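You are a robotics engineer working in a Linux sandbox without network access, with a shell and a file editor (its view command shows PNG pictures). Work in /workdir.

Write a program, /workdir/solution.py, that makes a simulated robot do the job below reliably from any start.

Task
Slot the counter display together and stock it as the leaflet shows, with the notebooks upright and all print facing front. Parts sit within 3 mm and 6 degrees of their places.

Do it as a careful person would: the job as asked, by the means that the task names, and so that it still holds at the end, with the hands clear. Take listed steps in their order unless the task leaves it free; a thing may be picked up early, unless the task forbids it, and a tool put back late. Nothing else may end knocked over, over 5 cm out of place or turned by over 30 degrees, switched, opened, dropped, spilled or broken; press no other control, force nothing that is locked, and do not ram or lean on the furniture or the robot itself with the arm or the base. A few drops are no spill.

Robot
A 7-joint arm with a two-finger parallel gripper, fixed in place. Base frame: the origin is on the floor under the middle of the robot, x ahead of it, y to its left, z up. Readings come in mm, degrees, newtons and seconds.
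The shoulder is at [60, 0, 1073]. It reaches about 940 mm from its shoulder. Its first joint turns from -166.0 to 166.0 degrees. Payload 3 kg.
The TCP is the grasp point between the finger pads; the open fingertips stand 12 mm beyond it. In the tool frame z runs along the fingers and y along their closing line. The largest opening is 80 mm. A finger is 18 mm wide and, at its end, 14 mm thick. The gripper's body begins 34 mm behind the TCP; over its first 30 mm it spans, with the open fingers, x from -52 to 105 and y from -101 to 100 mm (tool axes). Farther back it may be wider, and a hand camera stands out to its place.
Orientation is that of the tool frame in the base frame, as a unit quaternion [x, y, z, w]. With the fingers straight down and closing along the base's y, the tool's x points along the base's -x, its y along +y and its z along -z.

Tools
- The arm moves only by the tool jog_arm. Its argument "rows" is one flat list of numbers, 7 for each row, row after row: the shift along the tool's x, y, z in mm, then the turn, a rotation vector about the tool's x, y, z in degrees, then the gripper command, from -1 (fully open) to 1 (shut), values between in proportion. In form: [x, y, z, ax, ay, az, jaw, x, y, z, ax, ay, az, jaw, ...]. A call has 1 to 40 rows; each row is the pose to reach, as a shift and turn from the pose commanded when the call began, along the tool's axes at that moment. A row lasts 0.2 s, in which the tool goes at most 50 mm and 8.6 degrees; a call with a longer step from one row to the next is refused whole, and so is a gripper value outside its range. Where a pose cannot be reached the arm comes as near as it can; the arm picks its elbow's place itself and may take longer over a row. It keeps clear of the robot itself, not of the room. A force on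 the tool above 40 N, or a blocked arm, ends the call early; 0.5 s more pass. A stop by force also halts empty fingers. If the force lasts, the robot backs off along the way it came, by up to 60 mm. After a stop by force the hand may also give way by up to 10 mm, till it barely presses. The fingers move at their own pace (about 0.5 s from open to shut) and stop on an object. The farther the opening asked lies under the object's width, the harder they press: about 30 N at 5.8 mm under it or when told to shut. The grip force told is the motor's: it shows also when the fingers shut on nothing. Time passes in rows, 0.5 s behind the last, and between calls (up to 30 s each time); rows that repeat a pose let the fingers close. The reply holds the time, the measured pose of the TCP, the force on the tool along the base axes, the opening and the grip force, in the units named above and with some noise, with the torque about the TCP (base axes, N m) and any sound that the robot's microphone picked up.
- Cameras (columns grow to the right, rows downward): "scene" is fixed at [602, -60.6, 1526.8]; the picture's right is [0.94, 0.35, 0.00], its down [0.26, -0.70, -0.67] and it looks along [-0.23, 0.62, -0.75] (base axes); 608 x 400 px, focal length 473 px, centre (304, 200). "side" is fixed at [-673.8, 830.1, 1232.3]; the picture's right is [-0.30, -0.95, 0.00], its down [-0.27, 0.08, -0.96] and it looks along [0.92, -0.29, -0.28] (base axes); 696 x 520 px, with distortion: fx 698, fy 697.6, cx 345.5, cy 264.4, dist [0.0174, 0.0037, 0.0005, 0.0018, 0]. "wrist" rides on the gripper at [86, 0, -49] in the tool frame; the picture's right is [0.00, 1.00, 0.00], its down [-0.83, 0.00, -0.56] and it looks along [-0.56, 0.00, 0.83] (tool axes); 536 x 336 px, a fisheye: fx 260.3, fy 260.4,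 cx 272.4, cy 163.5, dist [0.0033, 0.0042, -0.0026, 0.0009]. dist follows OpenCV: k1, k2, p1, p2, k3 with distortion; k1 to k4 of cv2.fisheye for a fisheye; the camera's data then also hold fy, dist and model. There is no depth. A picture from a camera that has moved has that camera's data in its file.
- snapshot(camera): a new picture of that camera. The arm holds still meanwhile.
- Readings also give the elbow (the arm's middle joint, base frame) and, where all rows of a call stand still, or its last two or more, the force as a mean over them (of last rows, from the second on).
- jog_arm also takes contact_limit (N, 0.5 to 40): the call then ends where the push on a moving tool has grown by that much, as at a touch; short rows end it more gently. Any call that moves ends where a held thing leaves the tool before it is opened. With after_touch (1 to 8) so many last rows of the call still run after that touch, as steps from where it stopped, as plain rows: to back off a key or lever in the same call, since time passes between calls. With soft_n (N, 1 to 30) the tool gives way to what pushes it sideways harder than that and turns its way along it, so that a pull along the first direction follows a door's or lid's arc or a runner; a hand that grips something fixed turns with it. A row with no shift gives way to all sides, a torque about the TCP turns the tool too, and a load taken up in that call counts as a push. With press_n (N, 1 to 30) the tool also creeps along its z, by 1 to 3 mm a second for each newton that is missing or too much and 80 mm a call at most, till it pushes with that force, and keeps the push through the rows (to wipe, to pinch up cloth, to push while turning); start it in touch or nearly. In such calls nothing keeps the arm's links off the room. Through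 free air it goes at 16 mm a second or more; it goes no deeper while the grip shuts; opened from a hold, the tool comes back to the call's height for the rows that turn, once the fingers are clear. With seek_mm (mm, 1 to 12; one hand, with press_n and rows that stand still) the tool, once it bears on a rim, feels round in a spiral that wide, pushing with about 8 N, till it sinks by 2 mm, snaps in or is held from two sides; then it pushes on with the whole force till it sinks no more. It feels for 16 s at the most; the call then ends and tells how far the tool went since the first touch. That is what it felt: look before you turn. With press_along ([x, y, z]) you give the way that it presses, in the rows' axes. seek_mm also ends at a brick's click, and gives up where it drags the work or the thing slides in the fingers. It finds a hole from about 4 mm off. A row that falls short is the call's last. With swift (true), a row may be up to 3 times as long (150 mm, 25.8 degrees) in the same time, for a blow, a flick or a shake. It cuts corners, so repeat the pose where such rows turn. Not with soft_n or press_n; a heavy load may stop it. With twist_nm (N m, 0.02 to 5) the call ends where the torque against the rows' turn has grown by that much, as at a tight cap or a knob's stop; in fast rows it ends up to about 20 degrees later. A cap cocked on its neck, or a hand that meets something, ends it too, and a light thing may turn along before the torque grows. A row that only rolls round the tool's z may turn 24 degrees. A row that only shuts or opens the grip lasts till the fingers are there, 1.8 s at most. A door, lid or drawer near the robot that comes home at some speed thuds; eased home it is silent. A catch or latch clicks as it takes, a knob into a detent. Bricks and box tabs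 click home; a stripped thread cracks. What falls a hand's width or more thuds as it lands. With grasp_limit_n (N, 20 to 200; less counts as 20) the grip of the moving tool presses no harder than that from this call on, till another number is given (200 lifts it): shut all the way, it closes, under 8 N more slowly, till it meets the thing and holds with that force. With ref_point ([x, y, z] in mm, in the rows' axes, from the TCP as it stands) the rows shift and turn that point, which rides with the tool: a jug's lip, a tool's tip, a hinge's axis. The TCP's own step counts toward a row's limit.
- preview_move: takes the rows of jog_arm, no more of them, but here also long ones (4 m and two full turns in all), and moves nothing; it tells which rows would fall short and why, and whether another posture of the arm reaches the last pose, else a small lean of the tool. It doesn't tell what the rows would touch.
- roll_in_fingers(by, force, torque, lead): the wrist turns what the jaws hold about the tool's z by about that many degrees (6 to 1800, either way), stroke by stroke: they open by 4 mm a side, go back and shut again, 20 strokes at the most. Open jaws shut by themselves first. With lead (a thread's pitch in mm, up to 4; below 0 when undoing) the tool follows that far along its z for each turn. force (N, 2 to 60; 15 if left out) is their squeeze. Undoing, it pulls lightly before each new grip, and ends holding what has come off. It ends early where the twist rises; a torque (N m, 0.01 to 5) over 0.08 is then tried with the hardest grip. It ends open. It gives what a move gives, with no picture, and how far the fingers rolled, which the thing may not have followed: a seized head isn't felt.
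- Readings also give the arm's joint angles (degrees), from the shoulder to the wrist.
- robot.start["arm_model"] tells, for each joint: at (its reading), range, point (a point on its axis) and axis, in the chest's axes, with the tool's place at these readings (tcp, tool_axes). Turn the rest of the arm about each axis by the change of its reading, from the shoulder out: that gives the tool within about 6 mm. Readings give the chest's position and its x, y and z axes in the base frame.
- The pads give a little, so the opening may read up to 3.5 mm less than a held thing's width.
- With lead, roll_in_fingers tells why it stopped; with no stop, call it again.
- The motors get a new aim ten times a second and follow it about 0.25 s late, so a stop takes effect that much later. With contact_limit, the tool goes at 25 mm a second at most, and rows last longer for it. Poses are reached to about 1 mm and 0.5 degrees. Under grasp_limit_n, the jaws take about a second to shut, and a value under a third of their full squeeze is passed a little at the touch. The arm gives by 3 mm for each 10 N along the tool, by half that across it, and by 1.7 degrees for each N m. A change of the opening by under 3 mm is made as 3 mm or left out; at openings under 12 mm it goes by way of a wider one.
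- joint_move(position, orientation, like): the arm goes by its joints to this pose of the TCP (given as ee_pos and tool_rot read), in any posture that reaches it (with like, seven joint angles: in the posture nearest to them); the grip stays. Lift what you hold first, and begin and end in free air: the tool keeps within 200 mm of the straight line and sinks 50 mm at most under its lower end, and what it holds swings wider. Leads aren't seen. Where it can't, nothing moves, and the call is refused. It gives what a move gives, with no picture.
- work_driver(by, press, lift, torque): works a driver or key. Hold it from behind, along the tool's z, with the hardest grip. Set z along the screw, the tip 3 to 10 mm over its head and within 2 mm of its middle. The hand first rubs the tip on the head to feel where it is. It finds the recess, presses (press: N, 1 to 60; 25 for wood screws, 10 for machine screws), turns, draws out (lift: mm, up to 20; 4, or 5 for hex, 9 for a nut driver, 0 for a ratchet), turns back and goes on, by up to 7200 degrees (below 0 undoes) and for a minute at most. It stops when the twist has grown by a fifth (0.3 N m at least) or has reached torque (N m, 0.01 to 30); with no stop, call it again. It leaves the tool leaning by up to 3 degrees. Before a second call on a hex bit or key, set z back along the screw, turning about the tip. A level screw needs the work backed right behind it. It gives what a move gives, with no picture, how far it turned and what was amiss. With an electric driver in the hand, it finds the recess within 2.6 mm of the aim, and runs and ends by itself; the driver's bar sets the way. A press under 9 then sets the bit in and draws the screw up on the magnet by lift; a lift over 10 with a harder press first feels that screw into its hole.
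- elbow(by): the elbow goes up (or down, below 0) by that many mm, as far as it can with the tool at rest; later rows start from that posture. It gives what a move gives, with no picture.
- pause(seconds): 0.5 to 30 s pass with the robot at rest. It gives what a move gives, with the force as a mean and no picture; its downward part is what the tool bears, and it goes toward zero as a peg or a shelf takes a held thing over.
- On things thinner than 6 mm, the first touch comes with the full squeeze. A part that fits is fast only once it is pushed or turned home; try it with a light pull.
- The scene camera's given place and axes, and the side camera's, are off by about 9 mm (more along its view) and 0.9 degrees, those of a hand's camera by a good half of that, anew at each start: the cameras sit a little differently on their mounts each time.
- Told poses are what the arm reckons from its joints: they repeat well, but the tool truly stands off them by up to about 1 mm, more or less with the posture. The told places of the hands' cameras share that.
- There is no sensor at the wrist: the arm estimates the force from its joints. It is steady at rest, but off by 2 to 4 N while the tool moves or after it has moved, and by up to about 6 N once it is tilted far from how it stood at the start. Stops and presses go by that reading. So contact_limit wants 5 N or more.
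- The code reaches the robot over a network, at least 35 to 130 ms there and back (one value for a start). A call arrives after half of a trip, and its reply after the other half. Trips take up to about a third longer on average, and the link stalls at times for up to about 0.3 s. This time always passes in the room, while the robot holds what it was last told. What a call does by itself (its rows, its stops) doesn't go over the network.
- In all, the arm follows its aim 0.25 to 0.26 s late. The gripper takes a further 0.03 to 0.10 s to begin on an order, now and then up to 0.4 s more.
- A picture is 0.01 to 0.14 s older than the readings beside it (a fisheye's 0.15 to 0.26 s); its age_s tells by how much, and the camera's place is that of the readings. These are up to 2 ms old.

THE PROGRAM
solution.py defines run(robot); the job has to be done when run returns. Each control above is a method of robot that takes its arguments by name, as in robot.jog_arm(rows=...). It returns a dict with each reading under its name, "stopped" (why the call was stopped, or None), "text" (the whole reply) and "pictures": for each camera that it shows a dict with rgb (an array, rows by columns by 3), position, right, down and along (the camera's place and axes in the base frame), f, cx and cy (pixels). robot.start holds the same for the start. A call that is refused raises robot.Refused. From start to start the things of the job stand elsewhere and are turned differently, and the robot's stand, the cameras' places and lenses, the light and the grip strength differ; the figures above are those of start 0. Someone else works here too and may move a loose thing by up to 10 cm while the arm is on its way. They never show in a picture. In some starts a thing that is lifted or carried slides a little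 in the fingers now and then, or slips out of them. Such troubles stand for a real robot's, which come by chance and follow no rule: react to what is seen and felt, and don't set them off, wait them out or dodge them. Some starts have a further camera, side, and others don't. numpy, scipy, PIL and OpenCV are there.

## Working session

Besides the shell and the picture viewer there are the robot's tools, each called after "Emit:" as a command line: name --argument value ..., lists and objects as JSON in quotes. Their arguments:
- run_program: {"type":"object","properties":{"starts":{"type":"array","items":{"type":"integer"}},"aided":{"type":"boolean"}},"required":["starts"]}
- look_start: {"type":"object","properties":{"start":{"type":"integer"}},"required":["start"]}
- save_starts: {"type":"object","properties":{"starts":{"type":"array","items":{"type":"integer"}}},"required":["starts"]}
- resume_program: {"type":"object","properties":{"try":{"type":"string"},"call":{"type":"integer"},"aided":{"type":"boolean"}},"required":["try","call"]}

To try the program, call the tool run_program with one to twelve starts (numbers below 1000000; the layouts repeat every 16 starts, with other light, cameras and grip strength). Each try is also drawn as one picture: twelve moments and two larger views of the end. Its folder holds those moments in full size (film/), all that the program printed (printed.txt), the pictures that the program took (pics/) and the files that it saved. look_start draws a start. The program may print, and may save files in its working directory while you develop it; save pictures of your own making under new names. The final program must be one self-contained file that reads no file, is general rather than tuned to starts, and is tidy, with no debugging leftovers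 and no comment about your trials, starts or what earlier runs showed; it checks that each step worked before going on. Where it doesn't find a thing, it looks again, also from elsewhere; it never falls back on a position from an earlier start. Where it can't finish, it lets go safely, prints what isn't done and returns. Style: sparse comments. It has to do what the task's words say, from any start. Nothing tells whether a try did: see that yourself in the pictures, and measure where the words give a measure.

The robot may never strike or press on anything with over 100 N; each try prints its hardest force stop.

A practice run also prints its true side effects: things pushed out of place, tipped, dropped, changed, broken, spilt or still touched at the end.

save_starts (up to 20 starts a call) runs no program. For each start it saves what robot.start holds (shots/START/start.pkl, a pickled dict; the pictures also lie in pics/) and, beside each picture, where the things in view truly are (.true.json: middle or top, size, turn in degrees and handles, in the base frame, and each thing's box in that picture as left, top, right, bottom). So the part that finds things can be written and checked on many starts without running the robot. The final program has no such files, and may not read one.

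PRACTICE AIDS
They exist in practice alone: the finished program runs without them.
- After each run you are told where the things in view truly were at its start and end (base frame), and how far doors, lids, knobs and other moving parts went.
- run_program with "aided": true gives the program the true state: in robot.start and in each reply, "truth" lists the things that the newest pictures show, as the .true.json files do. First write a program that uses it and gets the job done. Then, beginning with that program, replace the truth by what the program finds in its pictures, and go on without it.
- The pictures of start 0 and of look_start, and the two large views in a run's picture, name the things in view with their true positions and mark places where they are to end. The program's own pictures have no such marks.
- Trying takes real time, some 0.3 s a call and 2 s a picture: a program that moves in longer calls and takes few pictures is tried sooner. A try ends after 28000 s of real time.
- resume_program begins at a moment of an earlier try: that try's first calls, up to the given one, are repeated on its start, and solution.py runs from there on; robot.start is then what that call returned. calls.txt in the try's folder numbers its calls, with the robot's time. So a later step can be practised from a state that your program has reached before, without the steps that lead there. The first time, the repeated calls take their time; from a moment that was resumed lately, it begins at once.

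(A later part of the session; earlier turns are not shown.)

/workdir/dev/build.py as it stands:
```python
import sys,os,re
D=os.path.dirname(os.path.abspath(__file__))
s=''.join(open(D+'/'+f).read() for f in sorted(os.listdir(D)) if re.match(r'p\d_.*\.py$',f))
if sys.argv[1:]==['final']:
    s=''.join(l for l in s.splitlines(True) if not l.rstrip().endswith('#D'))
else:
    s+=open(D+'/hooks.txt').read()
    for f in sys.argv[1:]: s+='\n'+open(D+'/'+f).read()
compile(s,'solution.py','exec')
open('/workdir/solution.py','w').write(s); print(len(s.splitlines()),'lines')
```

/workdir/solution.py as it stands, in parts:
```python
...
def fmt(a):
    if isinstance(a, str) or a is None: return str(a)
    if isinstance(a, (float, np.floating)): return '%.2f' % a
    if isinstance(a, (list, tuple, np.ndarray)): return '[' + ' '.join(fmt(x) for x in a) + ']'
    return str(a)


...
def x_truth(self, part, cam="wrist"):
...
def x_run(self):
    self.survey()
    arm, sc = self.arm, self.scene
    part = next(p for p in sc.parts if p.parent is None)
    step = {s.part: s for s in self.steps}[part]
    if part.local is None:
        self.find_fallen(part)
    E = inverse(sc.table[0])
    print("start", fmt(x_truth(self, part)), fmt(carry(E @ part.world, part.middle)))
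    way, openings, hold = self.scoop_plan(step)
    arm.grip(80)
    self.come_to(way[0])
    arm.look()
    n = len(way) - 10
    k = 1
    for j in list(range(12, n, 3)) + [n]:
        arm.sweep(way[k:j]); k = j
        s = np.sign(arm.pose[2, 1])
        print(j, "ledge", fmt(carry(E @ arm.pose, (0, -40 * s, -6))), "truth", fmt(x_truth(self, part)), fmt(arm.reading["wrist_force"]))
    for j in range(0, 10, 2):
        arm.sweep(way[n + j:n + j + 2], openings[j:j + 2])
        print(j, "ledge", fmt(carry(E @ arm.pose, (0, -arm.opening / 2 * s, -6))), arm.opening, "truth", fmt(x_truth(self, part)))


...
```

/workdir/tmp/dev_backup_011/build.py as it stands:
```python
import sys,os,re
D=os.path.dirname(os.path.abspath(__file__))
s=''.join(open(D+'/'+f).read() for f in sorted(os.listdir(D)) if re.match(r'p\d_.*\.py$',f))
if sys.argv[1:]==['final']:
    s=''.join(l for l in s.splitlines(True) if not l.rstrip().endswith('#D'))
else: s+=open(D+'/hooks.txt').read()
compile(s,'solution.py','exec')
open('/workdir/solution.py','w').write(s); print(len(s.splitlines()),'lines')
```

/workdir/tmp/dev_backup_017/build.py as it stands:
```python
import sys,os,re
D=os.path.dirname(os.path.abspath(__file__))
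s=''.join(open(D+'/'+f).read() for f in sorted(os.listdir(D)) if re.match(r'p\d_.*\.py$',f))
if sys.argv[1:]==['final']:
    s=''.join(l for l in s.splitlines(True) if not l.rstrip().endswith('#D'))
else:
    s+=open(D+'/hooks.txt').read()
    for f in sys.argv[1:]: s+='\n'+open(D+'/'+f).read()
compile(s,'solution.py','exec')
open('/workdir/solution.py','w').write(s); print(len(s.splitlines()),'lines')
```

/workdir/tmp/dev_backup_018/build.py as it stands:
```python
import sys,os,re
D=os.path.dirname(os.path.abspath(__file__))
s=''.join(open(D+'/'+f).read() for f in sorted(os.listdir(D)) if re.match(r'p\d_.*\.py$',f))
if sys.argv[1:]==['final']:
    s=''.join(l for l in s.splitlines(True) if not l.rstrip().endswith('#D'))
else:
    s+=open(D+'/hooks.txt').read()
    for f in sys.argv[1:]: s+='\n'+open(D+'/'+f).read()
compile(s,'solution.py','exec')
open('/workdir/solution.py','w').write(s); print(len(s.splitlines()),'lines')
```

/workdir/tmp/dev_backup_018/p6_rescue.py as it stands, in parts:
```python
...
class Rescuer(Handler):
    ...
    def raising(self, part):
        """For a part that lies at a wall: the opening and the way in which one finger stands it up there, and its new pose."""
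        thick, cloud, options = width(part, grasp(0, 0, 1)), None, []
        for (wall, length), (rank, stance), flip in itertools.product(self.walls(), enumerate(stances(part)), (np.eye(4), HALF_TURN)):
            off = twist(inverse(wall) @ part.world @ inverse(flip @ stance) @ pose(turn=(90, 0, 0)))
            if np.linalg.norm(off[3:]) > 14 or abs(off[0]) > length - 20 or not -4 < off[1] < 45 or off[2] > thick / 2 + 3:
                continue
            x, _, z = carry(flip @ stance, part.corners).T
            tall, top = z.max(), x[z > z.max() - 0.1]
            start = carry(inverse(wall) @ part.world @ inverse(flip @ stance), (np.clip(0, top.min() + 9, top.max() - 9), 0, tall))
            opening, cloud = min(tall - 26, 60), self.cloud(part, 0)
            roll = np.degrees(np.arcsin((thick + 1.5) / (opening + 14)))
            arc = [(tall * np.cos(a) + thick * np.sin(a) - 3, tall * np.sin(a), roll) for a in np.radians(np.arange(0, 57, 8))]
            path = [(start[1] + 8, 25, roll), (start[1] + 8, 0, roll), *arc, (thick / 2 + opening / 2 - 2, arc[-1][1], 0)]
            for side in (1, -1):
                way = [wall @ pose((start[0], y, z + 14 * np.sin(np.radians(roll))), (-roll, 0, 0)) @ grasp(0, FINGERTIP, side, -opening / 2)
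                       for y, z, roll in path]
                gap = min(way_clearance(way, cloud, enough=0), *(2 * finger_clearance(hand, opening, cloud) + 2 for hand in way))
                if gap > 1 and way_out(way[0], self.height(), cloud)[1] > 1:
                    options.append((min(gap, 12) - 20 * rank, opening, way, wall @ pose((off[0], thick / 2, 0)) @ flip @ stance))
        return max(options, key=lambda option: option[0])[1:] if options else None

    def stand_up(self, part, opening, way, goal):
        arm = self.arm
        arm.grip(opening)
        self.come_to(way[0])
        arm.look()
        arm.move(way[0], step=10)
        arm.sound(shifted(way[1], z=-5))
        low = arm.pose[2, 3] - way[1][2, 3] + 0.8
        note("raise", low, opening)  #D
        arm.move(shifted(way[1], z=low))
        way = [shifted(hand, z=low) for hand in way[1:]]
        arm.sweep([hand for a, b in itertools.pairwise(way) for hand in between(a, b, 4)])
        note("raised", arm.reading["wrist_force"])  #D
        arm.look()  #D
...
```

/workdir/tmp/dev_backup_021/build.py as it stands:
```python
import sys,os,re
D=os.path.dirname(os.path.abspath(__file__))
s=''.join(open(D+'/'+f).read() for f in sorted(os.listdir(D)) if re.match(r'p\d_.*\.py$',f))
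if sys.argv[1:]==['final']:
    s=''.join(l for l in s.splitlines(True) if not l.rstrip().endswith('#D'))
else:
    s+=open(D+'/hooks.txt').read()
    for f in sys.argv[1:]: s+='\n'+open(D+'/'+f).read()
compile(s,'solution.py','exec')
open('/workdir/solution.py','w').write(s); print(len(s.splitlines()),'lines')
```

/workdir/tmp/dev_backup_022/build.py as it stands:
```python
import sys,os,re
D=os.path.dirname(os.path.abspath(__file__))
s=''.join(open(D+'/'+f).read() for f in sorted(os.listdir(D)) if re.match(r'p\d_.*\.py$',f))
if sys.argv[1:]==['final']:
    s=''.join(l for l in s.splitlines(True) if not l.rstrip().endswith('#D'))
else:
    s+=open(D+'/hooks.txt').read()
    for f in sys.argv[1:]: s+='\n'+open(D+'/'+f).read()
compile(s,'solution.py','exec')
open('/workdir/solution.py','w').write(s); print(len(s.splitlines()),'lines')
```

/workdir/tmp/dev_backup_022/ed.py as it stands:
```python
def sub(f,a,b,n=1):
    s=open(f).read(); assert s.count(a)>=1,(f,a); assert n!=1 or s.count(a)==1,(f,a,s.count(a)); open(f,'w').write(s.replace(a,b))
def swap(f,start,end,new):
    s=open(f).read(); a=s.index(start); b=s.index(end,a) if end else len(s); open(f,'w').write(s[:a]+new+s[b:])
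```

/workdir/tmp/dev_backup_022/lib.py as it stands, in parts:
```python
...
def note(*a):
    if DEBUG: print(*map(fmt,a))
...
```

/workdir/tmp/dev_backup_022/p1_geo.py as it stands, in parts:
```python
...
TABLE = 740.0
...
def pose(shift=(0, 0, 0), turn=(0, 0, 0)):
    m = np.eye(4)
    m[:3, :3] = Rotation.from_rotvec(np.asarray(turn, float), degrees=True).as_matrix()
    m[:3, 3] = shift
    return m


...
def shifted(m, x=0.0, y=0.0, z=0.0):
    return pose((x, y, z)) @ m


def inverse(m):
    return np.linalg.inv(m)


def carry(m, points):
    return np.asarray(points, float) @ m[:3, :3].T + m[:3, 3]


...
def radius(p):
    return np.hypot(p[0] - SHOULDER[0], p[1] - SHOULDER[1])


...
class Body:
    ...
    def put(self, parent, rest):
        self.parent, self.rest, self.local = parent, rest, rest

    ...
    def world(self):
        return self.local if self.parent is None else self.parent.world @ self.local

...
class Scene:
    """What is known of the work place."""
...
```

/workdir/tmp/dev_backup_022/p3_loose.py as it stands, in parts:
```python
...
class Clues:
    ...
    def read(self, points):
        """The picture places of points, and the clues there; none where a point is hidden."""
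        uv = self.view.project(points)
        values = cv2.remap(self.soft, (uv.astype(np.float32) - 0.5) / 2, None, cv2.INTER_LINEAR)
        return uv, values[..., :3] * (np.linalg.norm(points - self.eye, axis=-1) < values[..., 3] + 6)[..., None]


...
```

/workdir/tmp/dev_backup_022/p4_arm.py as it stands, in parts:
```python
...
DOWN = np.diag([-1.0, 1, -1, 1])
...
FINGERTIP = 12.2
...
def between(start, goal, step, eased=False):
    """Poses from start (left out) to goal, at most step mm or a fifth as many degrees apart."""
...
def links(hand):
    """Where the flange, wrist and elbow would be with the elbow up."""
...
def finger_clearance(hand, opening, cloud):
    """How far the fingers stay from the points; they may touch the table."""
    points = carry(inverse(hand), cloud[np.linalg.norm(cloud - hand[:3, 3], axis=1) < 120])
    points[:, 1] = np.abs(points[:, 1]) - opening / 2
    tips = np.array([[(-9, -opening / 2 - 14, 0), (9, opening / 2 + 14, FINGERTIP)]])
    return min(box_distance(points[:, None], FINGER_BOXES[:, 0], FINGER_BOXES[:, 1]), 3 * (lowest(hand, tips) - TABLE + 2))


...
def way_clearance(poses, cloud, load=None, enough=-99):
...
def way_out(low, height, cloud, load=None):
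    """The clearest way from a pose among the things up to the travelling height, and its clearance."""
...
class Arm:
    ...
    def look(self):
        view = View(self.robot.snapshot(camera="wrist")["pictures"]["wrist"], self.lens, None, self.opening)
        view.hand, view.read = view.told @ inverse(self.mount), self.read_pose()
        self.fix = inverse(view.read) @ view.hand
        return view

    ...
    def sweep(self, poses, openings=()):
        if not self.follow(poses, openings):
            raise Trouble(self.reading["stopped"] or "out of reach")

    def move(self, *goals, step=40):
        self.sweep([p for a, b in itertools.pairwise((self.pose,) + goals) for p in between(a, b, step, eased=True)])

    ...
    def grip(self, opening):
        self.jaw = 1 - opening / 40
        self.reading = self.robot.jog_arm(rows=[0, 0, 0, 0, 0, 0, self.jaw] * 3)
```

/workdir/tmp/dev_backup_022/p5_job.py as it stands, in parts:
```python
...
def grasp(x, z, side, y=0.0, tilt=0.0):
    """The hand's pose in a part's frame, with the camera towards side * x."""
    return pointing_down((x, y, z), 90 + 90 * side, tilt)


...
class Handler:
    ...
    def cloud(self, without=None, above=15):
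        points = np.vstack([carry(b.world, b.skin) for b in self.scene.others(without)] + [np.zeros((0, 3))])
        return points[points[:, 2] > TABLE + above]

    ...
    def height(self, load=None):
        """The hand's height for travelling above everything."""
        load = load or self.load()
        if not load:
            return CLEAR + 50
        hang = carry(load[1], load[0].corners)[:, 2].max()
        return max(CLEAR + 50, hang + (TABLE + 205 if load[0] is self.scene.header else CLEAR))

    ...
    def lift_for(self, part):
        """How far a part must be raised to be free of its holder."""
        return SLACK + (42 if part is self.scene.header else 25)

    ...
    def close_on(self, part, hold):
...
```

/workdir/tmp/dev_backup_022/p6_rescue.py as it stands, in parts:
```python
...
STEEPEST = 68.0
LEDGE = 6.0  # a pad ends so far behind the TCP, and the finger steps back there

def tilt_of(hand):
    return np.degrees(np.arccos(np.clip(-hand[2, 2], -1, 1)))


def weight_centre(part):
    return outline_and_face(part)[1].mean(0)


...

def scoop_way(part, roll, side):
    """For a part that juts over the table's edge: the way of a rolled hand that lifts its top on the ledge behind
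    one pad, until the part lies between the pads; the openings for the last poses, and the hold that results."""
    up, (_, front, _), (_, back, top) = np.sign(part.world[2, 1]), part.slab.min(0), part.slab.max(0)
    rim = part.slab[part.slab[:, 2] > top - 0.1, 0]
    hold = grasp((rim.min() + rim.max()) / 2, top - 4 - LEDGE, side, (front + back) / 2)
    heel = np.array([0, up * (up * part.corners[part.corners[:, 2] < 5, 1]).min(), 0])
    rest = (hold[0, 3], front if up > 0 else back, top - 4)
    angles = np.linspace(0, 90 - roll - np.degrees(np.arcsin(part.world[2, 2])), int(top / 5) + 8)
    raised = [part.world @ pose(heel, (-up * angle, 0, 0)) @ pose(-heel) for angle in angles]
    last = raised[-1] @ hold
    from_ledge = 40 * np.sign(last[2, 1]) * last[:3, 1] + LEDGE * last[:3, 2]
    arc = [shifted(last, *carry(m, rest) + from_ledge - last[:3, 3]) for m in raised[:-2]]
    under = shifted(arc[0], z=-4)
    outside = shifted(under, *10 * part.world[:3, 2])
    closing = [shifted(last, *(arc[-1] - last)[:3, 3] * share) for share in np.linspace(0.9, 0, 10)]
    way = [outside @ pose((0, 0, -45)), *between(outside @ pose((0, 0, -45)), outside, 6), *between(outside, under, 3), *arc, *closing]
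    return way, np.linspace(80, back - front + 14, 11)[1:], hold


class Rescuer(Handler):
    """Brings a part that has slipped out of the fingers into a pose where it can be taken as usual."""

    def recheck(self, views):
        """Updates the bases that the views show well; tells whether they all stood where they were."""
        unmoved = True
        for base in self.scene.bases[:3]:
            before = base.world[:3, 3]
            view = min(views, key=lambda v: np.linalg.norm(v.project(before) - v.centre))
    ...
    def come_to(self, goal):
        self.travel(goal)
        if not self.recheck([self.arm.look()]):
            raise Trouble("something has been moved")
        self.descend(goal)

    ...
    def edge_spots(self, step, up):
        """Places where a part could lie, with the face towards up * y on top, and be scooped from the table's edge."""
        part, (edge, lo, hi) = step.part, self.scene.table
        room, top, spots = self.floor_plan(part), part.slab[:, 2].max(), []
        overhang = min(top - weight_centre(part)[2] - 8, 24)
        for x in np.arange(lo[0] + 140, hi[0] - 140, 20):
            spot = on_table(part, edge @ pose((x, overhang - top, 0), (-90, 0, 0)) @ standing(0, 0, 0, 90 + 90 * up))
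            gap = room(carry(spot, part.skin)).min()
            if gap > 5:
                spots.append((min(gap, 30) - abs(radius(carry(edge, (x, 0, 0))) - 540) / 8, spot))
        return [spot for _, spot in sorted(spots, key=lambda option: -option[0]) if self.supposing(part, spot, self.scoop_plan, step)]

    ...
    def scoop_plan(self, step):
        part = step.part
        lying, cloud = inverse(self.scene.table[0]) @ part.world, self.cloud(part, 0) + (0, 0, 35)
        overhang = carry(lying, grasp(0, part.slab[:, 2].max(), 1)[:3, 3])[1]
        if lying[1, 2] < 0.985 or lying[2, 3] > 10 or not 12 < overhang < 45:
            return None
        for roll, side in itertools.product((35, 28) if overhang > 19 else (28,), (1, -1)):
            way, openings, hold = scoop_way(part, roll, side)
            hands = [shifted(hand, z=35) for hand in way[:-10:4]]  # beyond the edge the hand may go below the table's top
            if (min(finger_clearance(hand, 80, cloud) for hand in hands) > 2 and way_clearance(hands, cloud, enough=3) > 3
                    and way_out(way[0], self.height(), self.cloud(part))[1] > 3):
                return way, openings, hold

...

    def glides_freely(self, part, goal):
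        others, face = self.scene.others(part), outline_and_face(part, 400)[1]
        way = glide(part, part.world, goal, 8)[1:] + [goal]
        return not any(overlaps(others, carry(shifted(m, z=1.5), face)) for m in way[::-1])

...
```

```bash
cd /workdir/dev; cat ed.py; python - <<'EOF'
from ed import *
swap('p6_rescue.py','def scoop_way(','class Rescuer(','''def scoop_way(part, roll, side, overhang):
    """For a part that juts over the table's edge: the way of a rolled hand that lifts its top on the ledge behind
    one pad, until the part lies between the pads; the openings for the last poses, and the hold that results."""
    up, (_, front, _), (_, back, top) = np.sign(part.world[2, 1]), part.slab.min(0), part.slab.max(0)
    rim, below = part.slab[part.slab[:, 2] > top - 0.1, 0], top - min(overhang - 8.5, 11)
    hold = grasp((rim.min() + rim.max()) / 2, below - LEDGE, side, (front + back) / 2)
    heel = np.array([0, up * (up * part.corners[part.corners[:, 2] < 5, 1]).min(), 0])
    rest, slope = (hold[0, 3], front if up > 0 else back, below), np.degrees(np.arcsin(part.world[2, 2]))

    def raised(angle):
        return part.world @ pose(heel, (up * (slope - angle), 0, 0)) @ pose(-heel)

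    def under(point, rolled, opening=80):
        hand = raised(90 - rolled) @ hold
        return shifted(hand, *point + opening / 2 * np.sign(hand[2, 1]) * hand[:3, 1] + LEDGE * hand[:3, 2] - hand[:3, 3])

    points = [carry(raised(angle), rest) for angle in np.linspace(slope, 90 - roll, int(top / 5) + 8)[:-1]]
    arc = [under(point, np.interp(point[2] - TABLE, (10, 32), (LEAST_ROLL, roll))) for point in points]
    openings = np.linspace(80, back - front + 14, 11)[1:]
    outside = shifted(arc[0], *(top - below + 6) * part.world[:3, 2] - (0, 0, 3))
    way = [shifted(outside, z=45), outside, shifted(arc[0], z=-3)]
    way = way[:1] + between(*way[:2], 6) + between(*way[1:], 3) + arc + [under(points[-1], roll, opening) for opening in openings]
    return way, openings, hold


''')
sub('p6_rescue.py','LEDGE = 6.0','LEAST_ROLL = 21.0\nLEDGE = 6.0')
sub('p6_rescue.py','''itertools.product((35, 28) if overhang > 19 else (28,), (1, -1)):
            way, openings, hold = scoop_way(part, roll, side)''','''itertools.product((45, 35, 28), (1, -1)):
            way, openings, hold = scoop_way(part, roll, side, overhang)''')
EOF
python - <<'EOF'
s=open('/workdir/dev/x8.txt').read()
s=s.replace("    arm.grip(80)\n","    arm.grip(80)\n    print('roll', tilt_of(way[-1]), len(way))\n").replace("list(range(12, n, 3))","list(range(15, n, 3))")
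open('/workdir/dev/x8.txt','w').write(s)
EOF
python build.py resume.txt x8.txt
```

```text
def sub(f,a,b,n=1):
    s=open(f).read(); assert s.count(a)>=1,(f,a); assert n!=1 or s.count(a)==1,(f,a,s.count(a)); open(f,'w').write(s.replace(a,b))
def swap(f,start,end,new):
    s=open(f).read(); a=s.index(start); b=s.index(end,a) if end else len(s); open(f,'w').write(s[:a]+new+s[b:])
2322 lines
```

Emit:
resume_program --try "022_start15" --call 138 --aided true

```text
start 15: the program ran to its end; ended at 365 s after 34 calls; force stops 0; side effects: display medium on the floor; picture: runs/024_start15/film.png
truly, at the start (base frame, mm): display plinth middle [347.0, 524.0, 766.0], turned -139.0 degrees; side board middle [395.0, 344.0, 807.0], turned -57.0 degrees; side board middle [459.0, 247.0, 807.0], turned -57.0 degrees; low cross board middle [73.0, 724.0, 772.0], turned -42.0 degrees; medium cross board middle [110.0, 765.0, 785.0], turned -42.0 degrees; tall cross board middle [150.0, 810.0, 798.0], turned -42.0 degrees; divider middle [473.0, 326.0, 800.0], turned -57.0 degrees; display notebook middle [609.0, 347.0, 811.0], turned -57.0 degrees; display notebook middle [492.0, 406.0, 811.0], turned -57.0 degrees; display notebook middle [554.0, 311.0, 811.0], turned -57.0 degrees; display notebook middle [546.0, 442.0, 811.0], turned -57.0 degrees; header sign middle [191.0, 855.0, 870.0], turned -42.0 degrees; book holder middle [502.0, 345.0, 752.0], turned -57.0 degrees
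truly, at the end (base frame, mm): display plinth middle [347.0, 524.0, 766.0], turned -139.0 degrees; side board middle [395.0, 344.0, 807.0], turned -57.0 degrees; side board middle [459.0, 247.0, 807.0], turned -57.0 degrees; low cross board middle [73.0, 724.0, 772.0], turned -42.0 degrees; medium cross board middle [-60.0, 476.0, 2.0], turned 137.0 degrees; tall cross board middle [150.0, 810.0, 798.0], turned -42.0 degrees; divider middle [473.0, 326.0, 800.0], turned -57.0 degrees; display notebook middle [609.0, 347.0, 811.0], turned -57.0 degrees; display notebook middle [492.0, 406.0, 811.0], turned -57.0 degrees; display notebook middle [554.0, 311.0, 811.0], turned -57.0 degrees; display notebook middle [546.0, 442.0, 811.0], turned -57.0 degrees; header sign middle [191.0, 855.0, 870.0], turned -42.0 degrees; board holder middle [134.0, 791.0, 760.0], turned -42.0 degrees
start [[420.72 -12.61 2.00] 90 135.00] [421.58 -13.02 2.00]
roll 45.00000000000022 46
15 ledge [422.13 12.87 -3.27] truth [[421.47 92.75 -738.00] 90 137.00] [1.20 1.80 0.00]
18 ledge [421.42 13.01 4.73] truth [[421.47 92.75 -738.00] 90 137.00] [0.80 1.40 0.30]
21 ledge [421.64 11.19 12.03] truth [[421.47 92.75 -738.00] 90 137.00] [1.60 1.60 0.20]
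24 ledge [421.96 10.51 18.44] truth [[421.47 92.75 -738.00] 90 137.00] [1.20 1.50 -0.60]
27 ledge [421.66 7.47 25.60] truth [[421.47 92.75 -738.00] 90 137.00] [0.20 2.40 -1.30]
30 ledge [421.73 5.24 31.25] truth [[421.47 92.75 -738.00] 90 137.00] [1.30 2.00 -1.90]
33 ledge [421.18 0.95 37.09] truth [[421.47 92.75 -738.00] 90 137.00] [0.90 1.90 -2.40]
36 ledge [422.04 -3.81 43.37] truth [[421.47 92.75 -738.00] 90 137.00] [0.30 2.50 -1.90]
0 ledge [421.40 -4.15 42.80] 67.2 truth [[421.47 92.75 -738.00] 90 137.00]
2 ledge [421.75 -4.14 42.69] 55.3 truth [[421.47 92.75 -738.00] 90 137.00]
4 ledge [420.62 -3.34 43.29] 43.0 truth [[421.47 92.75 -738.00] 90 137.00]
6 ledge [421.80 -3.85 43.09] 30.1 truth [[421.47 92.75 -738.00] 90 137.00]
8 ledge [421.71 -4.59 42.39] 18.2 truth [[421.47 92.75 -738.00] 90 137.00]
 end 34 calls 3 pictures 364.60 s; real 28.00 cpu 1.45
```

```bash
cd /workdir/dev; python - <<'EOF'
from ed import *
sub('p6_rescue.py','(top - below + 6) * part.world','(top - below + 16) * part.world')
EOF
sed -i 's/range(15, n, 3)/range(18, n, 3)/' x8.txt; python build.py resume.txt x8.txt
```

```text
2322 lines
```

Emit:
resume_program --try "022_start15" --call 138 --aided true

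```text
start 15: the program ran to its end; ended at 367 s after 36 calls; force stops 0; side effects: none; picture: runs/025_start15/film.png
truly, at the start (base frame, mm): display plinth middle [347.0, 524.0, 766.0], turned -139.0 degrees; side board middle [395.0, 344.0, 807.0], turned -57.0 degrees; side board middle [459.0, 247.0, 807.0], turned -57.0 degrees; low cross board middle [73.0, 724.0, 772.0], turned -42.0 degrees; medium cross board middle [110.0, 765.0, 785.0], turned -42.0 degrees; tall cross board middle [150.0, 810.0, 798.0], turned -42.0 degrees; divider middle [473.0, 326.0, 800.0], turned -57.0 degrees; display notebook middle [609.0, 347.0, 811.0], turned -57.0 degrees; display notebook middle [492.0, 406.0, 811.0], turned -57.0 degrees; display notebook middle [554.0, 311.0, 811.0], turned -57.0 degrees; display notebook middle [546.0, 442.0, 811.0], turned -57.0 degrees; header sign middle [191.0, 855.0, 870.0], turned -42.0 degrees; book holder middle [502.0, 345.0, 752.0], turned -57.0 degrees
truly, at the end (base frame, mm): display plinth middle [347.0, 524.0, 766.0], turned -139.0 degrees; side board middle [395.0, 344.0, 807.0], turned -57.0 degrees; side board middle [459.0, 247.0, 807.0], turned -57.0 degrees; low cross board middle [73.0, 724.0, 772.0], turned -42.0 degrees; medium cross board middle [44.0, 578.0, 742.0], turned 135.0 degrees; tall cross board middle [150.0, 810.0, 798.0], turned -42.0 degrees; divider middle [473.0, 326.0, 800.0], turned -57.0 degrees; display notebook middle [609.0, 347.0, 811.0], turned -57.0 degrees; display notebook middle [492.0, 406.0, 811.0], turned -57.0 degrees; display notebook middle [554.0, 311.0, 811.0], turned -57.0 degrees; display notebook middle [546.0, 442.0, 811.0], turned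 -57.0 degrees; header sign middle [191.0, 855.0, 870.0], turned -42.0 degrees; board holder middle [134.0, 791.0, 760.0], turned -42.0 degrees
start [[420.72 -12.61 2.00] 90 135.00] [421.58 -13.02 2.00]
roll 45.00000000000022 50
18 ledge [421.39 15.15 -2.69] truth [[420.72 -12.61 2.00] 90 135.00] [0.50 1.40 -1.00]
21 ledge [422.10 13.29 2.44] truth [[421.43 -13.31 3.00] 88 135.00] [0.40 2.00 -1.80]
24 ledge [421.54 12.67 9.07] truth [[420.72 -14.02 7.00] 82 135.00] [1.20 2.50 -1.50]
27 ledge [422.28 11.00 17.27] truth [[420.72 -15.43 12.00] 75 135.00] [0.30 1.20 -0.30]
30 ledge [421.31 8.27 22.83] truth [[420.01 -18.97 14.00] 70 135.00] [1.00 2.30 -1.90]
33 ledge [421.90 5.37 29.02] truth [[420.01 -23.21 17.00] 65 134.00] [1.00 2.60 -1.80]
36 ledge [421.36 2.58 36.06] truth [[420.01 -27.45 20.00] 60 135.00] [0.90 1.70 -2.30]
39 ledge [421.84 -2.29 40.48] truth [[420.01 -31.70 22.00] 56 135.00] [-0.10 1.50 -2.40]
40 ledge [421.58 -4.15 43.15] truth [[420.01 -34.53 23.00] 55 135.00] [0.40 1.70 -1.80]
0 ledge [421.17 -3.72 42.77] 67.2 truth [[420.01 -43.01 20.00] 61 135.00]
2 ledge [421.94 -3.80 43.27] 55.6 truth [[420.00 -52.91 2.00] 90 135.00]
4 ledge [421.44 -3.67 43.00] 43.0 truth [[420.00 -52.91 2.00] 90 135.00]
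6 ledge [421.81 -3.72 42.13] 30.1 truth [[420.00 -52.91 2.00] 90 135.00]
8 ledge [421.40 -3.85 43.16] 18.5 truth [[420.00 -52.91 2.00] 90 135.00]
 end 36 calls 3 pictures 366.40 s; real 32.20 cpu 1.36
```

```bash
cd /workdir/dev; python - <<'EOF'
from ed import *
swap('p6_rescue.py','def scoop_way(','class Rescuer(','''def scoop_way(part, side, overhang):
    """For a part that juts over the table's edge: how a rolled hand gets the ledge behind one pad under its top,
    how it goes on from there, shutting, until the part lies between the pads, and the hold that results."""
    up, (_, front, _), (_, back, top) = np.sign(part.world[2, 1]), part.slab.min(0), part.slab.max(0)
    rim, reach = part.slab[part.slab[:, 2] > top - 0.1, 0], min(overhang - 9.5, 11)
    hold = grasp((rim.min() + rim.max()) / 2, top - reach - LEDGE, side, (front + back) / 2)
    heel = np.array([0, up * (up * part.corners[part.corners[:, 2] < 5, 1]).min(), 0])
    rest = (hold[0, 3], front if up > 0 else back, top - reach)
    angles = np.linspace(0, 90 - ROLL - np.degrees(np.arcsin(part.world[2, 2])), int(top / 12) + 4)
    raised = [part.world @ pose(heel, (-up * angle, 0, 0)) @ pose(-heel) for angle in angles]
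    last, openings = raised[-1] @ hold, np.linspace(80, back - front, len(angles))
    across = np.sign(last[2, 1]) * last[:3, 1]
    arc = [shifted(last, *carry(m, rest) + opening / 2 * across + LEDGE * last[:3, 2] - last[:3, 3]) for m, opening in zip(raised, openings)]
    outside = shifted(arc[0], *(reach + 16) * part.world[:3, 2] - (0, 0, 3))
    return [shifted(outside, z=45), outside, shifted(arc[0], z=-3)], arc, openings, hold


''')
sub('p6_rescue.py','LEAST_ROLL = 21.0','ROLL = 24.0')
swap('p6_rescue.py','        for roll, side in itertools.product((45, 35, 28)','    def glides_freely','''        for side in (1, -1):
            plan = way, arc, openings, _ = scoop_way(part, side, overhang)
            hands = [shifted(hand, z=35) for hand in way + arc]  # beyond the edge the hand may go below the table's top
            if (min(finger_clearance(hand, opening, cloud) for hand, opening in zip(hands, [80] * 3 + [*openings])) > 2
                    and way_clearance(hands, cloud, enough=3) > 3 and way_out(way[0], self.height(), self.cloud(part))[1] > 3):
                return plan

    def scoop(self, part, way, arc, openings, hold):
        """The part creeps off the ledge if it is left there, so it is raised briskly. The jaws act a row sooner than the arm."""
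        arm = self.arm
        arm.grip(80)
        self.come_to(way[0])
        arm.look()
        note("scoop", arm.reading["joint angles"], arm.reading["elbow"], links(arm.pose)[2], radius(way[0][:3, 3]))  #D
        arm.move(*way[1:], step=6)
        arm.sweep(arc + arc[-1:], [*openings[:-1], 0])
        part.put(None, arc[-1] @ inverse(hold))
        self.close_on(part, hold)
        arm.move(shifted(arm.pose, z=self.lift_for(part)), step=8)

''')
sub('p6_rescue.py','not 12 < overhang < 45','not 14 < overhang < 45')
sub('p6_rescue.py','weight_centre(part)[2] - 8, 24)','weight_centre(part)[2] - 5, 24)')
s=open('x8.txt').read()
a=s.index('    way, openings, hold = self.scoop_plan'); b=s.index('\n\nJob.run')
s=s[:a]+'''    self.scoop(part, *self.scoop_plan(step))
    arm.look()
    print("held", arm.opening, fmt(x_truth(self, part)), fmt(carry(E @ part.world, part.middle)), tilt_of(part.world @ DOWN))
'''+s[b:]
open('x8.txt','w').write(s)
EOF
python build.py resume.txt x8.txt
```

```text
2304 lines
```

Emit:
resume_program --try "022_start15" --call 138 --aided true

```text
start 15: the program crashed; ended at 355 s after 12 calls; force stops 0; side effects: none; picture: runs/026_start15/film.png
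truly, at the start (base frame, mm): display plinth middle [347.0, 524.0, 766.0], turned -139.0 degrees; side board middle [395.0, 344.0, 807.0], turned -57.0 degrees; side board middle [459.0, 247.0, 807.0], turned -57.0 degrees; low cross board middle [73.0, 724.0, 772.0], turned -42.0 degrees; medium cross board middle [110.0, 765.0, 785.0], turned -42.0 degrees; tall cross board middle [150.0, 810.0, 798.0], turned -42.0 degrees; divider middle [473.0, 326.0, 800.0], turned -57.0 degrees; display notebook middle [609.0, 347.0, 811.0], turned -57.0 degrees; display notebook middle [492.0, 406.0, 811.0], turned -57.0 degrees; display notebook middle [554.0, 311.0, 811.0], turned -57.0 degrees; display notebook middle [546.0, 442.0, 811.0], turned -57.0 degrees; header sign middle [191.0, 855.0, 870.0], turned -42.0 degrees; book holder middle [502.0, 345.0, 752.0], turned -57.0 degrees
truly, at the end (base frame, mm): display plinth middle [347.0, 524.0, 766.0], turned -139.0 degrees; side board middle [395.0, 344.0, 807.0], turned -57.0 degrees; side board middle [459.0, 247.0, 807.0], turned -57.0 degrees; low cross board middle [73.0, 724.0, 772.0], turned -42.0 degrees; medium cross board middle [47.0, 582.0, 742.0], turned 135.0 degrees; tall cross board middle [150.0, 810.0, 798.0], turned -42.0 degrees; divider middle [473.0, 326.0, 800.0], turned -57.0 degrees; display notebook middle [609.0, 347.0, 811.0], turned -57.0 degrees; display notebook middle [492.0, 406.0, 811.0], turned -57.0 degrees; display notebook middle [554.0, 311.0, 811.0], turned -57.0 degrees; display notebook middle [546.0, 442.0, 811.0], turned -57.0 degrees; header sign middle [191.0, 855.0, 870.0], turned -42.0 degrees; board holder middle [134.0, 791.0, 760.0], turned -42.0 degrees
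start [[420.72 -12.61 2.00] 90 135.00] [421.58 -13.02 2.00]
 end 12 calls 3 pictures 354.80 s; real 17.30 cpu 1.21
Traceback (most recent call last):
  File "solution.py", line 2245, in run
    job.run()
    ~~~~~~~^^
  File "solution.py", line 2299, in x_run
    self.scoop(part, *self.scoop_plan(step))
    ~~~~~~~~~~^^^^^^^^^^^^^^^^^^^^^^^^^^^^^^
  File "solution.py", line 2004, in scoop
    self.close_on(part, hold)
    ~~~~~~~~~~~~~^^^^^^^^^^^^
  File "solution.py", line 1418, in close_on
    raise Trouble(f"the {part.name} was missed")
<run_path>.Trouble: the medium cross board was missed
```

```bash
cd /workdir/dev; cp x8.txt x8a.txt; python - <<'EOF'
s=open('x8.txt').read()
a=s.index('    self.scoop(part, *self'); b=s.index('\n\nJob.run')
s=s[:a]+'''    way, arc, openings, hold = self.scoop_plan(step)
    arm.move(*way, step=6)
    arm.look()
    def tell(j):
        s = np.sign(arm.pose[2, 1])
        c, tilt, _ = x_truth(self, part)
        a = np.radians(90 - tilt)
        print(j, "t", arm.reading["t"], "ledge", fmt(carry(E @ arm.pose, (0, -arm.opening / 2 * s, -6))), arm.opening, "centre", fmt(c[1:]), "angle", 90 - tilt, "heel", fmt(c[1] - 37 * np.cos(a)), "top", fmt([c[1] + 37 * np.cos(a), c[2] + 37 * np.sin(a)]))
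    across = np.sign(arc[0][2, 1]) * arc[0][:3, 1]
    wide = [shifted(h, *across * (80 - o) / 2) for h, o in zip(arc, openings)]
    arm.sweep(wide[:4]); tell("a")
    for k in range(3):
        arm.reading = self.robot.pause(seconds=2); tell("wait")
    for k in range(4, len(wide)):
        arm.sweep(wide[k:k + 1]); tell(k)
'''+s[b:]
open('x8.txt','w').write(s)
EOF
python build.py resume.txt x8.txt
```

```text
2316 lines
```

Emit:
resume_program --try "022_start15" --call 138 --aided true

```text
start 15: the program ran to its end; ended at 357 s after 24 calls; force stops 0; side effects: none; picture: runs/027_start15/film.png
truly, at the start (base frame, mm): display plinth middle [347.0, 524.0, 766.0], turned -139.0 degrees; side board middle [395.0, 344.0, 807.0], turned -57.0 degrees; side board middle [459.0, 247.0, 807.0], turned -57.0 degrees; low cross board middle [73.0, 724.0, 772.0], turned -42.0 degrees; medium cross board middle [110.0, 765.0, 785.0], turned -42.0 degrees; tall cross board middle [150.0, 810.0, 798.0], turned -42.0 degrees; divider middle [473.0, 326.0, 800.0], turned -57.0 degrees; display notebook middle [609.0, 347.0, 811.0], turned -57.0 degrees; display notebook middle [492.0, 406.0, 811.0], turned -57.0 degrees; display notebook middle [554.0, 311.0, 811.0], turned -57.0 degrees; display notebook middle [546.0, 442.0, 811.0], turned -57.0 degrees; header sign middle [191.0, 855.0, 870.0], turned -42.0 degrees; book holder middle [502.0, 345.0, 752.0], turned -57.0 degrees
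truly, at the end (base frame, mm): display plinth middle [347.0, 524.0, 766.0], turned -139.0 degrees; side board middle [395.0, 344.0, 807.0], turned -57.0 degrees; side board middle [459.0, 247.0, 807.0], turned -57.0 degrees; low cross board middle [73.0, 724.0, 772.0], turned -42.0 degrees; medium cross board middle [47.0, 584.0, 764.0], turned 135.0 degrees; tall cross board middle [150.0, 810.0, 798.0], turned -42.0 degrees; divider middle [473.0, 326.0, 800.0], turned -57.0 degrees; display notebook middle [609.0, 347.0, 811.0], turned -57.0 degrees; display notebook middle [492.0, 406.0, 811.0], turned -57.0 degrees; display notebook middle [554.0, 311.0, 811.0], turned -57.0 degrees; display notebook middle [546.0, 442.0, 811.0], turned -57.0 degrees; header sign middle [191.0, 855.0, 870.0], turned -42.0 degrees; board holder middle [134.0, 791.0, 760.0], turned -42.0 degrees
start [[420.72 -12.61 2.00] 90 135.00] [421.58 -13.02 2.00]
a t 342.1 ledge [421.52 8.55 24.08] 80.1 centre [-16.85 16.00] angle 22 heel -51.15 top [17.46 29.86]
wait t 344.8 ledge [421.55 8.52 23.99] 80.1 centre [-16.85 15.00] angle 22 heel -51.15 top [17.46 28.86]
wait t 347.5 ledge [421.55 8.52 23.99] 80.1 centre [-16.85 15.00] angle 22 heel -51.15 top [17.46 28.86]
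wait t 350.2 ledge [421.55 8.52 23.99] 80.1 centre [-16.85 15.00] angle 22 heel -51.15 top [17.46 28.86]
4 t 351.3 ledge [421.35 4.54 30.97] 80.1 centre [-21.09 19.00] angle 28 heel -53.76 top [11.58 36.37]
5 t 352.4 ledge [421.59 0.84 37.04] 80.1 centre [-24.63 22.00] angle 34 heel -55.30 top [6.05 42.69]
6 t 353.5 ledge [421.84 -4.42 43.73] 80.1 centre [-29.58 25.00] angle 39 heel -58.33 top [-0.82 48.28]
7 t 354.6 ledge [421.62 -10.86 49.66] 80.1 centre [-35.94 27.00] angle 44 heel -62.56 top [-9.33 52.70]
8 t 355.7 ledge [421.70 -17.03 53.86] 80.1 centre [-42.30 29.00] angle 47 heel -67.54 top [-17.07 56.06]
9 t 356.8 ledge [421.76 -24.39 57.04] 80.1 centre [-57.15 25.00] angle 40 heel -85.50 top [-28.81 48.78]
 end 24 calls 2 pictures 356.80 s; real 26.17 cpu 0.82
```

```bash
cd /workdir/dev; python - <<'EOF'
s=open('x8.txt').read()
a=s.index('    arm.sweep(wide[:4])'); b=s.index('\n\nJob.run')
s=s[:a]+'''    arm.sweep(wide[:8]); tell("a")
    for k in range(2):
        arm.reading = self.robot.pause(seconds=2); tell("wait")
    for k in range(3):
        arm.sweep([wide[7]] * 4); tell("rows")
    for k in range(3):
        arm.sweep([wide[7] @ pose((2, 0, 0)), wide[7] @ pose((4, 0, 0)), wide[7] @ pose((2, 0, 0)), wide[7]]); tell("along")
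'''+s[b:]
open('x8.txt','w').write(s)
EOF
python build.py resume.txt x8.txt
```

```text
2318 lines
```

Emit:
resume_program --try "022_start15" --call 138 --aided true

```text
start 15: the program ran to its end; ended at 359 s after 22 calls; force stops 0; side effects: none; picture: runs/028_start15/film.png
truly, at the start (base frame, mm): display plinth middle [347.0, 524.0, 766.0], turned -139.0 degrees; side board middle [395.0, 344.0, 807.0], turned -57.0 degrees; side board middle [459.0, 247.0, 807.0], turned -57.0 degrees; low cross board middle [73.0, 724.0, 772.0], turned -42.0 degrees; medium cross board middle [110.0, 765.0, 785.0], turned -42.0 degrees; tall cross board middle [150.0, 810.0, 798.0], turned -42.0 degrees; divider middle [473.0, 326.0, 800.0], turned -57.0 degrees; display notebook middle [609.0, 347.0, 811.0], turned -57.0 degrees; display notebook middle [492.0, 406.0, 811.0], turned -57.0 degrees; display notebook middle [554.0, 311.0, 811.0], turned -57.0 degrees; display notebook middle [546.0, 442.0, 811.0], turned -57.0 degrees; header sign middle [191.0, 855.0, 870.0], turned -42.0 degrees; book holder middle [502.0, 345.0, 752.0], turned -57.0 degrees
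truly, at the end (base frame, mm): display plinth middle [347.0, 524.0, 766.0], turned -139.0 degrees; side board middle [395.0, 344.0, 807.0], turned -57.0 degrees; side board middle [459.0, 247.0, 807.0], turned -57.0 degrees; low cross board middle [73.0, 724.0, 772.0], turned -42.0 degrees; medium cross board middle [46.0, 580.0, 742.0], turned 135.0 degrees; tall cross board middle [150.0, 810.0, 798.0], turned -42.0 degrees; divider middle [473.0, 326.0, 800.0], turned -57.0 degrees; display notebook middle [609.0, 347.0, 811.0], turned -57.0 degrees; display notebook middle [492.0, 406.0, 811.0], turned -57.0 degrees; display notebook middle [554.0, 311.0, 811.0], turned -57.0 degrees; display notebook middle [546.0, 442.0, 811.0], turned -57.0 degrees; header sign middle [191.0, 855.0, 870.0], turned -42.0 degrees; board holder middle [134.0, 791.0, 760.0], turned -42.0 degrees
start [[420.72 -12.61 2.00] 90 135.00] [421.58 -13.02 2.00]
a t 342.9 ledge [421.61 -11.06 49.39] 80.1 centre [-34.53 28.00] angle 46 heel -60.23 top [-8.82 54.62]
wait t 345.6 ledge [421.61 -10.92 49.19] 80.1 centre [-34.53 28.00] angle 45 heel -60.69 top [-8.36 54.16]
wait t 348.3 ledge [421.61 -10.92 49.19] 80.1 centre [-34.53 28.00] angle 45 heel -60.69 top [-8.36 54.16]
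rows t 350.0 ledge [421.55 -10.95 49.33] 80.1 centre [-35.94 27.00] angle 44 heel -62.56 top [-9.33 52.70]
rows t 351.8 ledge [420.85 -9.88 49.17] 80.1 centre [-36.65 27.00] angle 43 heel -63.71 top [-9.59 52.23]
rows t 353.6 ledge [422.09 -10.28 48.97] 80.1 centre [-38.77 26.00] angle 42 heel -66.27 top [-11.27 50.76]
along t 355.2 ledge [421.51 -11.42 49.35] 80.1 centre [-55.74 2.00] angle 0 heel -92.74 top [-18.74 2.00]
along t 356.9 ledge [421.48 -10.32 49.53] 80.1 centre [-55.74 2.00] angle 0 heel -92.74 top [-18.74 2.00]
along t 358.6 ledge [421.60 -10.25 48.58] 80.1 centre [-55.74 2.00] angle 0 heel -92.74 top [-18.74 2.00]
 end 22 calls 2 pictures 358.60 s; real 26.10 cpu 0.85
```

```bash
cd /workdir/dev; python - <<'EOF'
from ed import *
sub('p6_rescue.py','''    angles = np.linspace(0, 90 - ROLL - np.degrees(np.arcsin(part.world[2, 2])), int(top / 12) + 4)
    raised = [part.world @ pose(heel, (-up * angle, 0, 0)) @ pose(-heel) for angle in angles]
    last, openings = raised[-1] @ hold, np.linspace(80, back - front, len(angles))
    across = np.sign(last[2, 1]) * last[:3, 1]
''','''    angles = np.linspace(0, 90 - ROLL - np.degrees(np.arcsin(part.world[2, 2])), 24)
    raised = [part.world @ pose(heel, (-up * angle, 0, 0)) @ pose(-heel) for angle in angles]
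    askew = np.radians(angles[::-1])
    wedged = ((LEDGE + FINGERTIP) * np.sin(askew) + back - front) / np.cos(askew)
    openings = np.maximum(wedged, np.interp(angles, (0, 27, 28), (80, wedged[10], 0)))
    last = raised[-1] @ hold
    across = np.sign(last[2, 1]) * last[:3, 1]
''')
sub('p6_rescue.py','arm.sweep(arc + arc[-1:], [*openings[:-1], 0])','arm.sweep(arc, openings - np.linspace(0, 4, len(arc)))')
sub('p6_rescue.py','''        """The part creeps off the ledge if it is left there, so it is raised briskly. The jaws act a row sooner than the arm."""
''','')
EOF
cp x8.txt x8b.txt; cp x8a.txt x8.txt; python build.py resume.txt x8.txt
```

```text
2306 lines
```

Emit:
resume_program --try "022_start15" --call 138 --aided true

```text
start 15: the program ran to its end; ended at 358 s after 14 calls; force stops 0; side effects: display medium is still touched; picture: runs/029_start15/film.png
truly, at the start (base frame, mm): display plinth middle [347.0, 524.0, 766.0], turned -139.0 degrees; side board middle [395.0, 344.0, 807.0], turned -57.0 degrees; side board middle [459.0, 247.0, 807.0], turned -57.0 degrees; low cross board middle [73.0, 724.0, 772.0], turned -42.0 degrees; medium cross board middle [110.0, 765.0, 785.0], turned -42.0 degrees; tall cross board middle [150.0, 810.0, 798.0], turned -42.0 degrees; divider middle [473.0, 326.0, 800.0], turned -57.0 degrees; display notebook middle [609.0, 347.0, 811.0], turned -57.0 degrees; display notebook middle [492.0, 406.0, 811.0], turned -57.0 degrees; display notebook middle [554.0, 311.0, 811.0], turned -57.0 degrees; display notebook middle [546.0, 442.0, 811.0], turned -57.0 degrees; header sign middle [191.0, 855.0, 870.0], turned -42.0 degrees; book holder middle [502.0, 345.0, 752.0], turned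 -57.0 degrees
truly, at the end (base frame, mm): display plinth middle [347.0, 524.0, 766.0], turned -139.0 degrees; side board middle [395.0, 344.0, 807.0], turned -57.0 degrees; side board middle [459.0, 247.0, 807.0], turned -57.0 degrees; low cross board middle [73.0, 724.0, 772.0], turned -42.0 degrees; medium cross board middle [30.0, 566.0, 833.0], turned 135.0 degrees; tall cross board middle [150.0, 810.0, 798.0], turned -42.0 degrees; divider middle [473.0, 326.0, 800.0], turned -57.0 degrees; display notebook middle [609.0, 347.0, 811.0], turned -57.0 degrees; display notebook middle [492.0, 406.0, 811.0], turned -57.0 degrees; display notebook middle [554.0, 311.0, 811.0], turned -57.0 degrees; display notebook middle [546.0, 442.0, 811.0], turned -57.0 degrees; header sign middle [191.0, 855.0, 870.0], turned -42.0 degrees; board holder middle [134.0, 791.0, 760.0], turned -42.0 degrees
start [[420.72 -12.61 2.00] 90 135.00] [421.58 -13.02 2.00]
held 3.8 [[421.42 -34.53 93.00] 24 135.00] [421.36 -36.69 89.59] 23.925315709689695
 end 14 calls 4 pictures 357.50 s; real 26.25 cpu 1.25
```

```bash
cd /workdir/dev; grep -n -E "^(look|plan|scoop|trouble|missed|TRUTH)" /workdir/runs/022_start5/notes.txt | sed -n 8,90p | cut -c1-130 | grep -B1 -A0 -E "scoop|plan|TRUTH|trouble"; python - <<'EOF'
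from lib import *
DEBUG=False
sc=Scene()
for p in sc.parts: print(p.name, weight_centre(p), p.slab.max(0))
EOF
```

```text
67:look 15 call 65 t 145.10 [101.81 542.88 1079.94]
69:plan regrasp [0.00 -1.00 -0.00] [262.96 479.12 742.00] [-7.00 -10.80 24.00 0.00 127.28 127.28]
--
83:look 22 call 94 t 207.10 [11.13 606.39 1044.59]
86:plan scoop [-0.00 -1.00 0.00] [10.79 545.22 742.00] 
--
91:look 24 call 100 t 219.60 [1.50 535.73 789.46]
92:TRUTH 24 low cross board off [-16.10 0.00 -25.30] tilt 90
93:scoop [80.70 28.70 15.40 128.40 -83.90 27.60 35.60] [73.90 222.00 1311.90] [30.75 215.86 1316.88] 539.12
--
95:missed 0.00
96:trouble the low cross board was missed
--
100:look 29 call 116 t 253.80 [22.34 615.84 1044.74]
108:plan regrasp [-0.00 -1.00 0.00] [40.37 552.10 742.00] [-7.00 -10.80 24.00 0.00 127.28 127.28]
110:look 30 call 120 t 270.60 [44.69 547.57 1075.72]
111:TRUTH 30 low cross board off [0.20 0.00 0.30] tilt 90
--
123:look 36 call 145 t 317.50 [9.95 605.21 1044.94]
126:plan scoop [-0.00 -1.00 0.00] [11.23 544.35 742.00] 
--
131:look 38 call 151 t 329.90 [0.67 535.12 789.29]
132:scoop [77.80 29.20 18.60 128.40 -84.40 29.10 35.90] [81.10 222.80 1311.10] [30.24 215.70 1316.96] 538.27
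133:look 39 call 153 t 338.20 [16.61 549.76 774.76]
134:TRUTH 39 low cross board off [0.60 0.00 -34.20] tilt 90
135:missed 0.00
136:trouble the low cross board was missed
--
140:look 43 call 167 t 363.70 [22.48 614.39 1044.01]
149:plan regrasp [0.00 -1.00 0.00] [35.53 569.06 742.00] [-35.00 -10.80 24.00 0.00 127.28 127.28]
151:look 44 call 171 t 381.00 [60.04 543.85 1075.03]
152:TRUTH 44 low cross board off [0.30 0.00 0.40] tilt 90
--
164:look 50 call 196 t 428.10 [10.73 605.02 1044.96]
167:plan scoop [-0.00 -1.00 0.00] [10.88 545.44 742.00] 
--
176:look 52 call 203 t 441.40 [0.87 535.69 789.54]
177:scoop [68.10 31.40 28.70 128.20 -88.10 33.80 36.30] [108.00 225.00 1305.10] [30.34 215.77 1316.91] 539.42
178:look 53 call 205 t 449.70 [16.97 550.69 774.36]
179:TRUTH 53 low cross board off [0.30 0.00 -34.40] tilt 90
180:missed 0.00
181:trouble the low cross board was missed
--
196:look 57 call 222 t 477.90 [22.23 615.61 1044.82]
205:plan slide [0.00 -1.00 0.00] [34.97 569.77 742.00] [0.00 -14.20 24.00 -69.28 -69.28 -69.28]
207:look 58 call 227 t 498.90 [36.10 569.51 1075.16]
208:TRUTH 58 low cross board off [0.10 0.00 -0.20] tilt 90
--
217:look 63 call 245 t 532.40 [11.54 607.29 1044.69]
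220:plan slide [0.00 -1.00 -0.00] [9.65 546.45 742.00] [0.00 -14.20 24.00 -69.28 -69.28 -69.28]
side board [ 4.2   0.   52.18] [ 34.   2. 118.]
side board [ 4.2   0.   52.18] [ 34.   2. 118.]
low cross board [ 0.  0. 24.] [104.   2.  48.]
medium cross board [ 0.  0. 37.] [104.   2.  74.]
tall cross board [ 0.  0. 50.] [104.   2. 100.]
divider [ 3.57  0.   47.05] [ 30.   2. 105.]
green notebook [ 3.   0.  63.5] [ 38.1    4.05 127.  ]
blue notebook [ 3.   0.  63.5] [ 38.1    4.05 127.  ]
black notebook [ 3.   0.  63.5] [ 38.1    4.05 127.  ]
red notebook [ 3.   0.  63.5] [ 38.1    4.05 127.  ]
header [  0.    -5.75 211.  ] [ 95.    -3.75 244.  ]
```

```bash
cd /workdir/dev; python mkres.py 022_start5 38; python build.py resume.txt x8.txt
```

```text
resume at call 150
2306 lines
```

Emit:
resume_program --try "022_start5" --call 150 --aided true

```text
start 5: the program crashed; ended at 330 s after 2 calls; force stops 0; side effects: none; picture: runs/030_start5/film.png
truly, at the start (base frame, mm): display plinth middle [433.0, 454.0, 766.0], turned -129.0 degrees; side board middle [475.0, 165.0, 807.0], turned -45.0 degrees; side board middle [557.0, 84.0, 807.0], turned -45.0 degrees; low cross board middle [155.0, 600.0, 772.0], turned -9.0 degrees; medium cross board middle [164.0, 655.0, 785.0], turned -9.0 degrees; tall cross board middle [173.0, 714.0, 798.0], turned -9.0 degrees; divider middle [555.0, 163.0, 800.0], turned -45.0 degrees; display notebook middle [683.0, 212.0, 811.0], turned -45.0 degrees; display notebook middle [557.0, 246.0, 811.0], turned -45.0 degrees; display notebook middle [637.0, 166.0, 811.0], turned -45.0 degrees; display notebook middle [602.0, 292.0, 811.0], turned -45.0 degrees; header sign middle [183.0, 775.0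, 870.0], turned -9.0 degrees; board holder middle [169.0, 689.0, 760.0], turned -9.0 degrees
truly, at the end (base frame, mm): display plinth middle [433.0, 454.0, 766.0], turned -129.0 degrees; side board middle [475.0, 165.0, 807.0], turned -45.0 degrees; side board middle [557.0, 84.0, 807.0], turned -45.0 degrees; low cross board middle [11.0, 545.0, 742.0], turned 135.0 degrees; medium cross board middle [164.0, 655.0, 785.0], turned -9.0 degrees; tall cross board middle [173.0, 714.0, 798.0], turned -9.0 degrees; divider middle [555.0, 163.0, 800.0], turned -45.0 degrees; display notebook middle [683.0, 212.0, 811.0], turned -45.0 degrees; display notebook middle [557.0, 246.0, 811.0], turned -45.0 degrees; display notebook middle [637.0, 166.0, 811.0], turned -45.0 degrees; display notebook middle [602.0, 292.0, 811.0], turned -45.0 degrees; header sign middle [183.0, 775.0, 870.0], turned -9.0 degrees; board holder middle [169.0, 689.0, 760.0], turned -9.0 degrees
start [[415.95 -7.68 2.00] 90 135.00] [415.32 -7.38 2.00]
 end 2 calls 1 pictures 329.90 s; real 1.68 cpu 0.81
Traceback (most recent call last):
  File "solution.py", line 2247, in run
    job.run()
    ~~~~~~~^^
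  File "solution.py", line 2301, in x_run
    self.scoop(part, *self.scoop_plan(step))
    ~~~~~~~~~~^^^^^^^^^^^^^^^^^^^^^^^^^^^^^^
TypeError: Value after * must be an iterable, not NoneType
```

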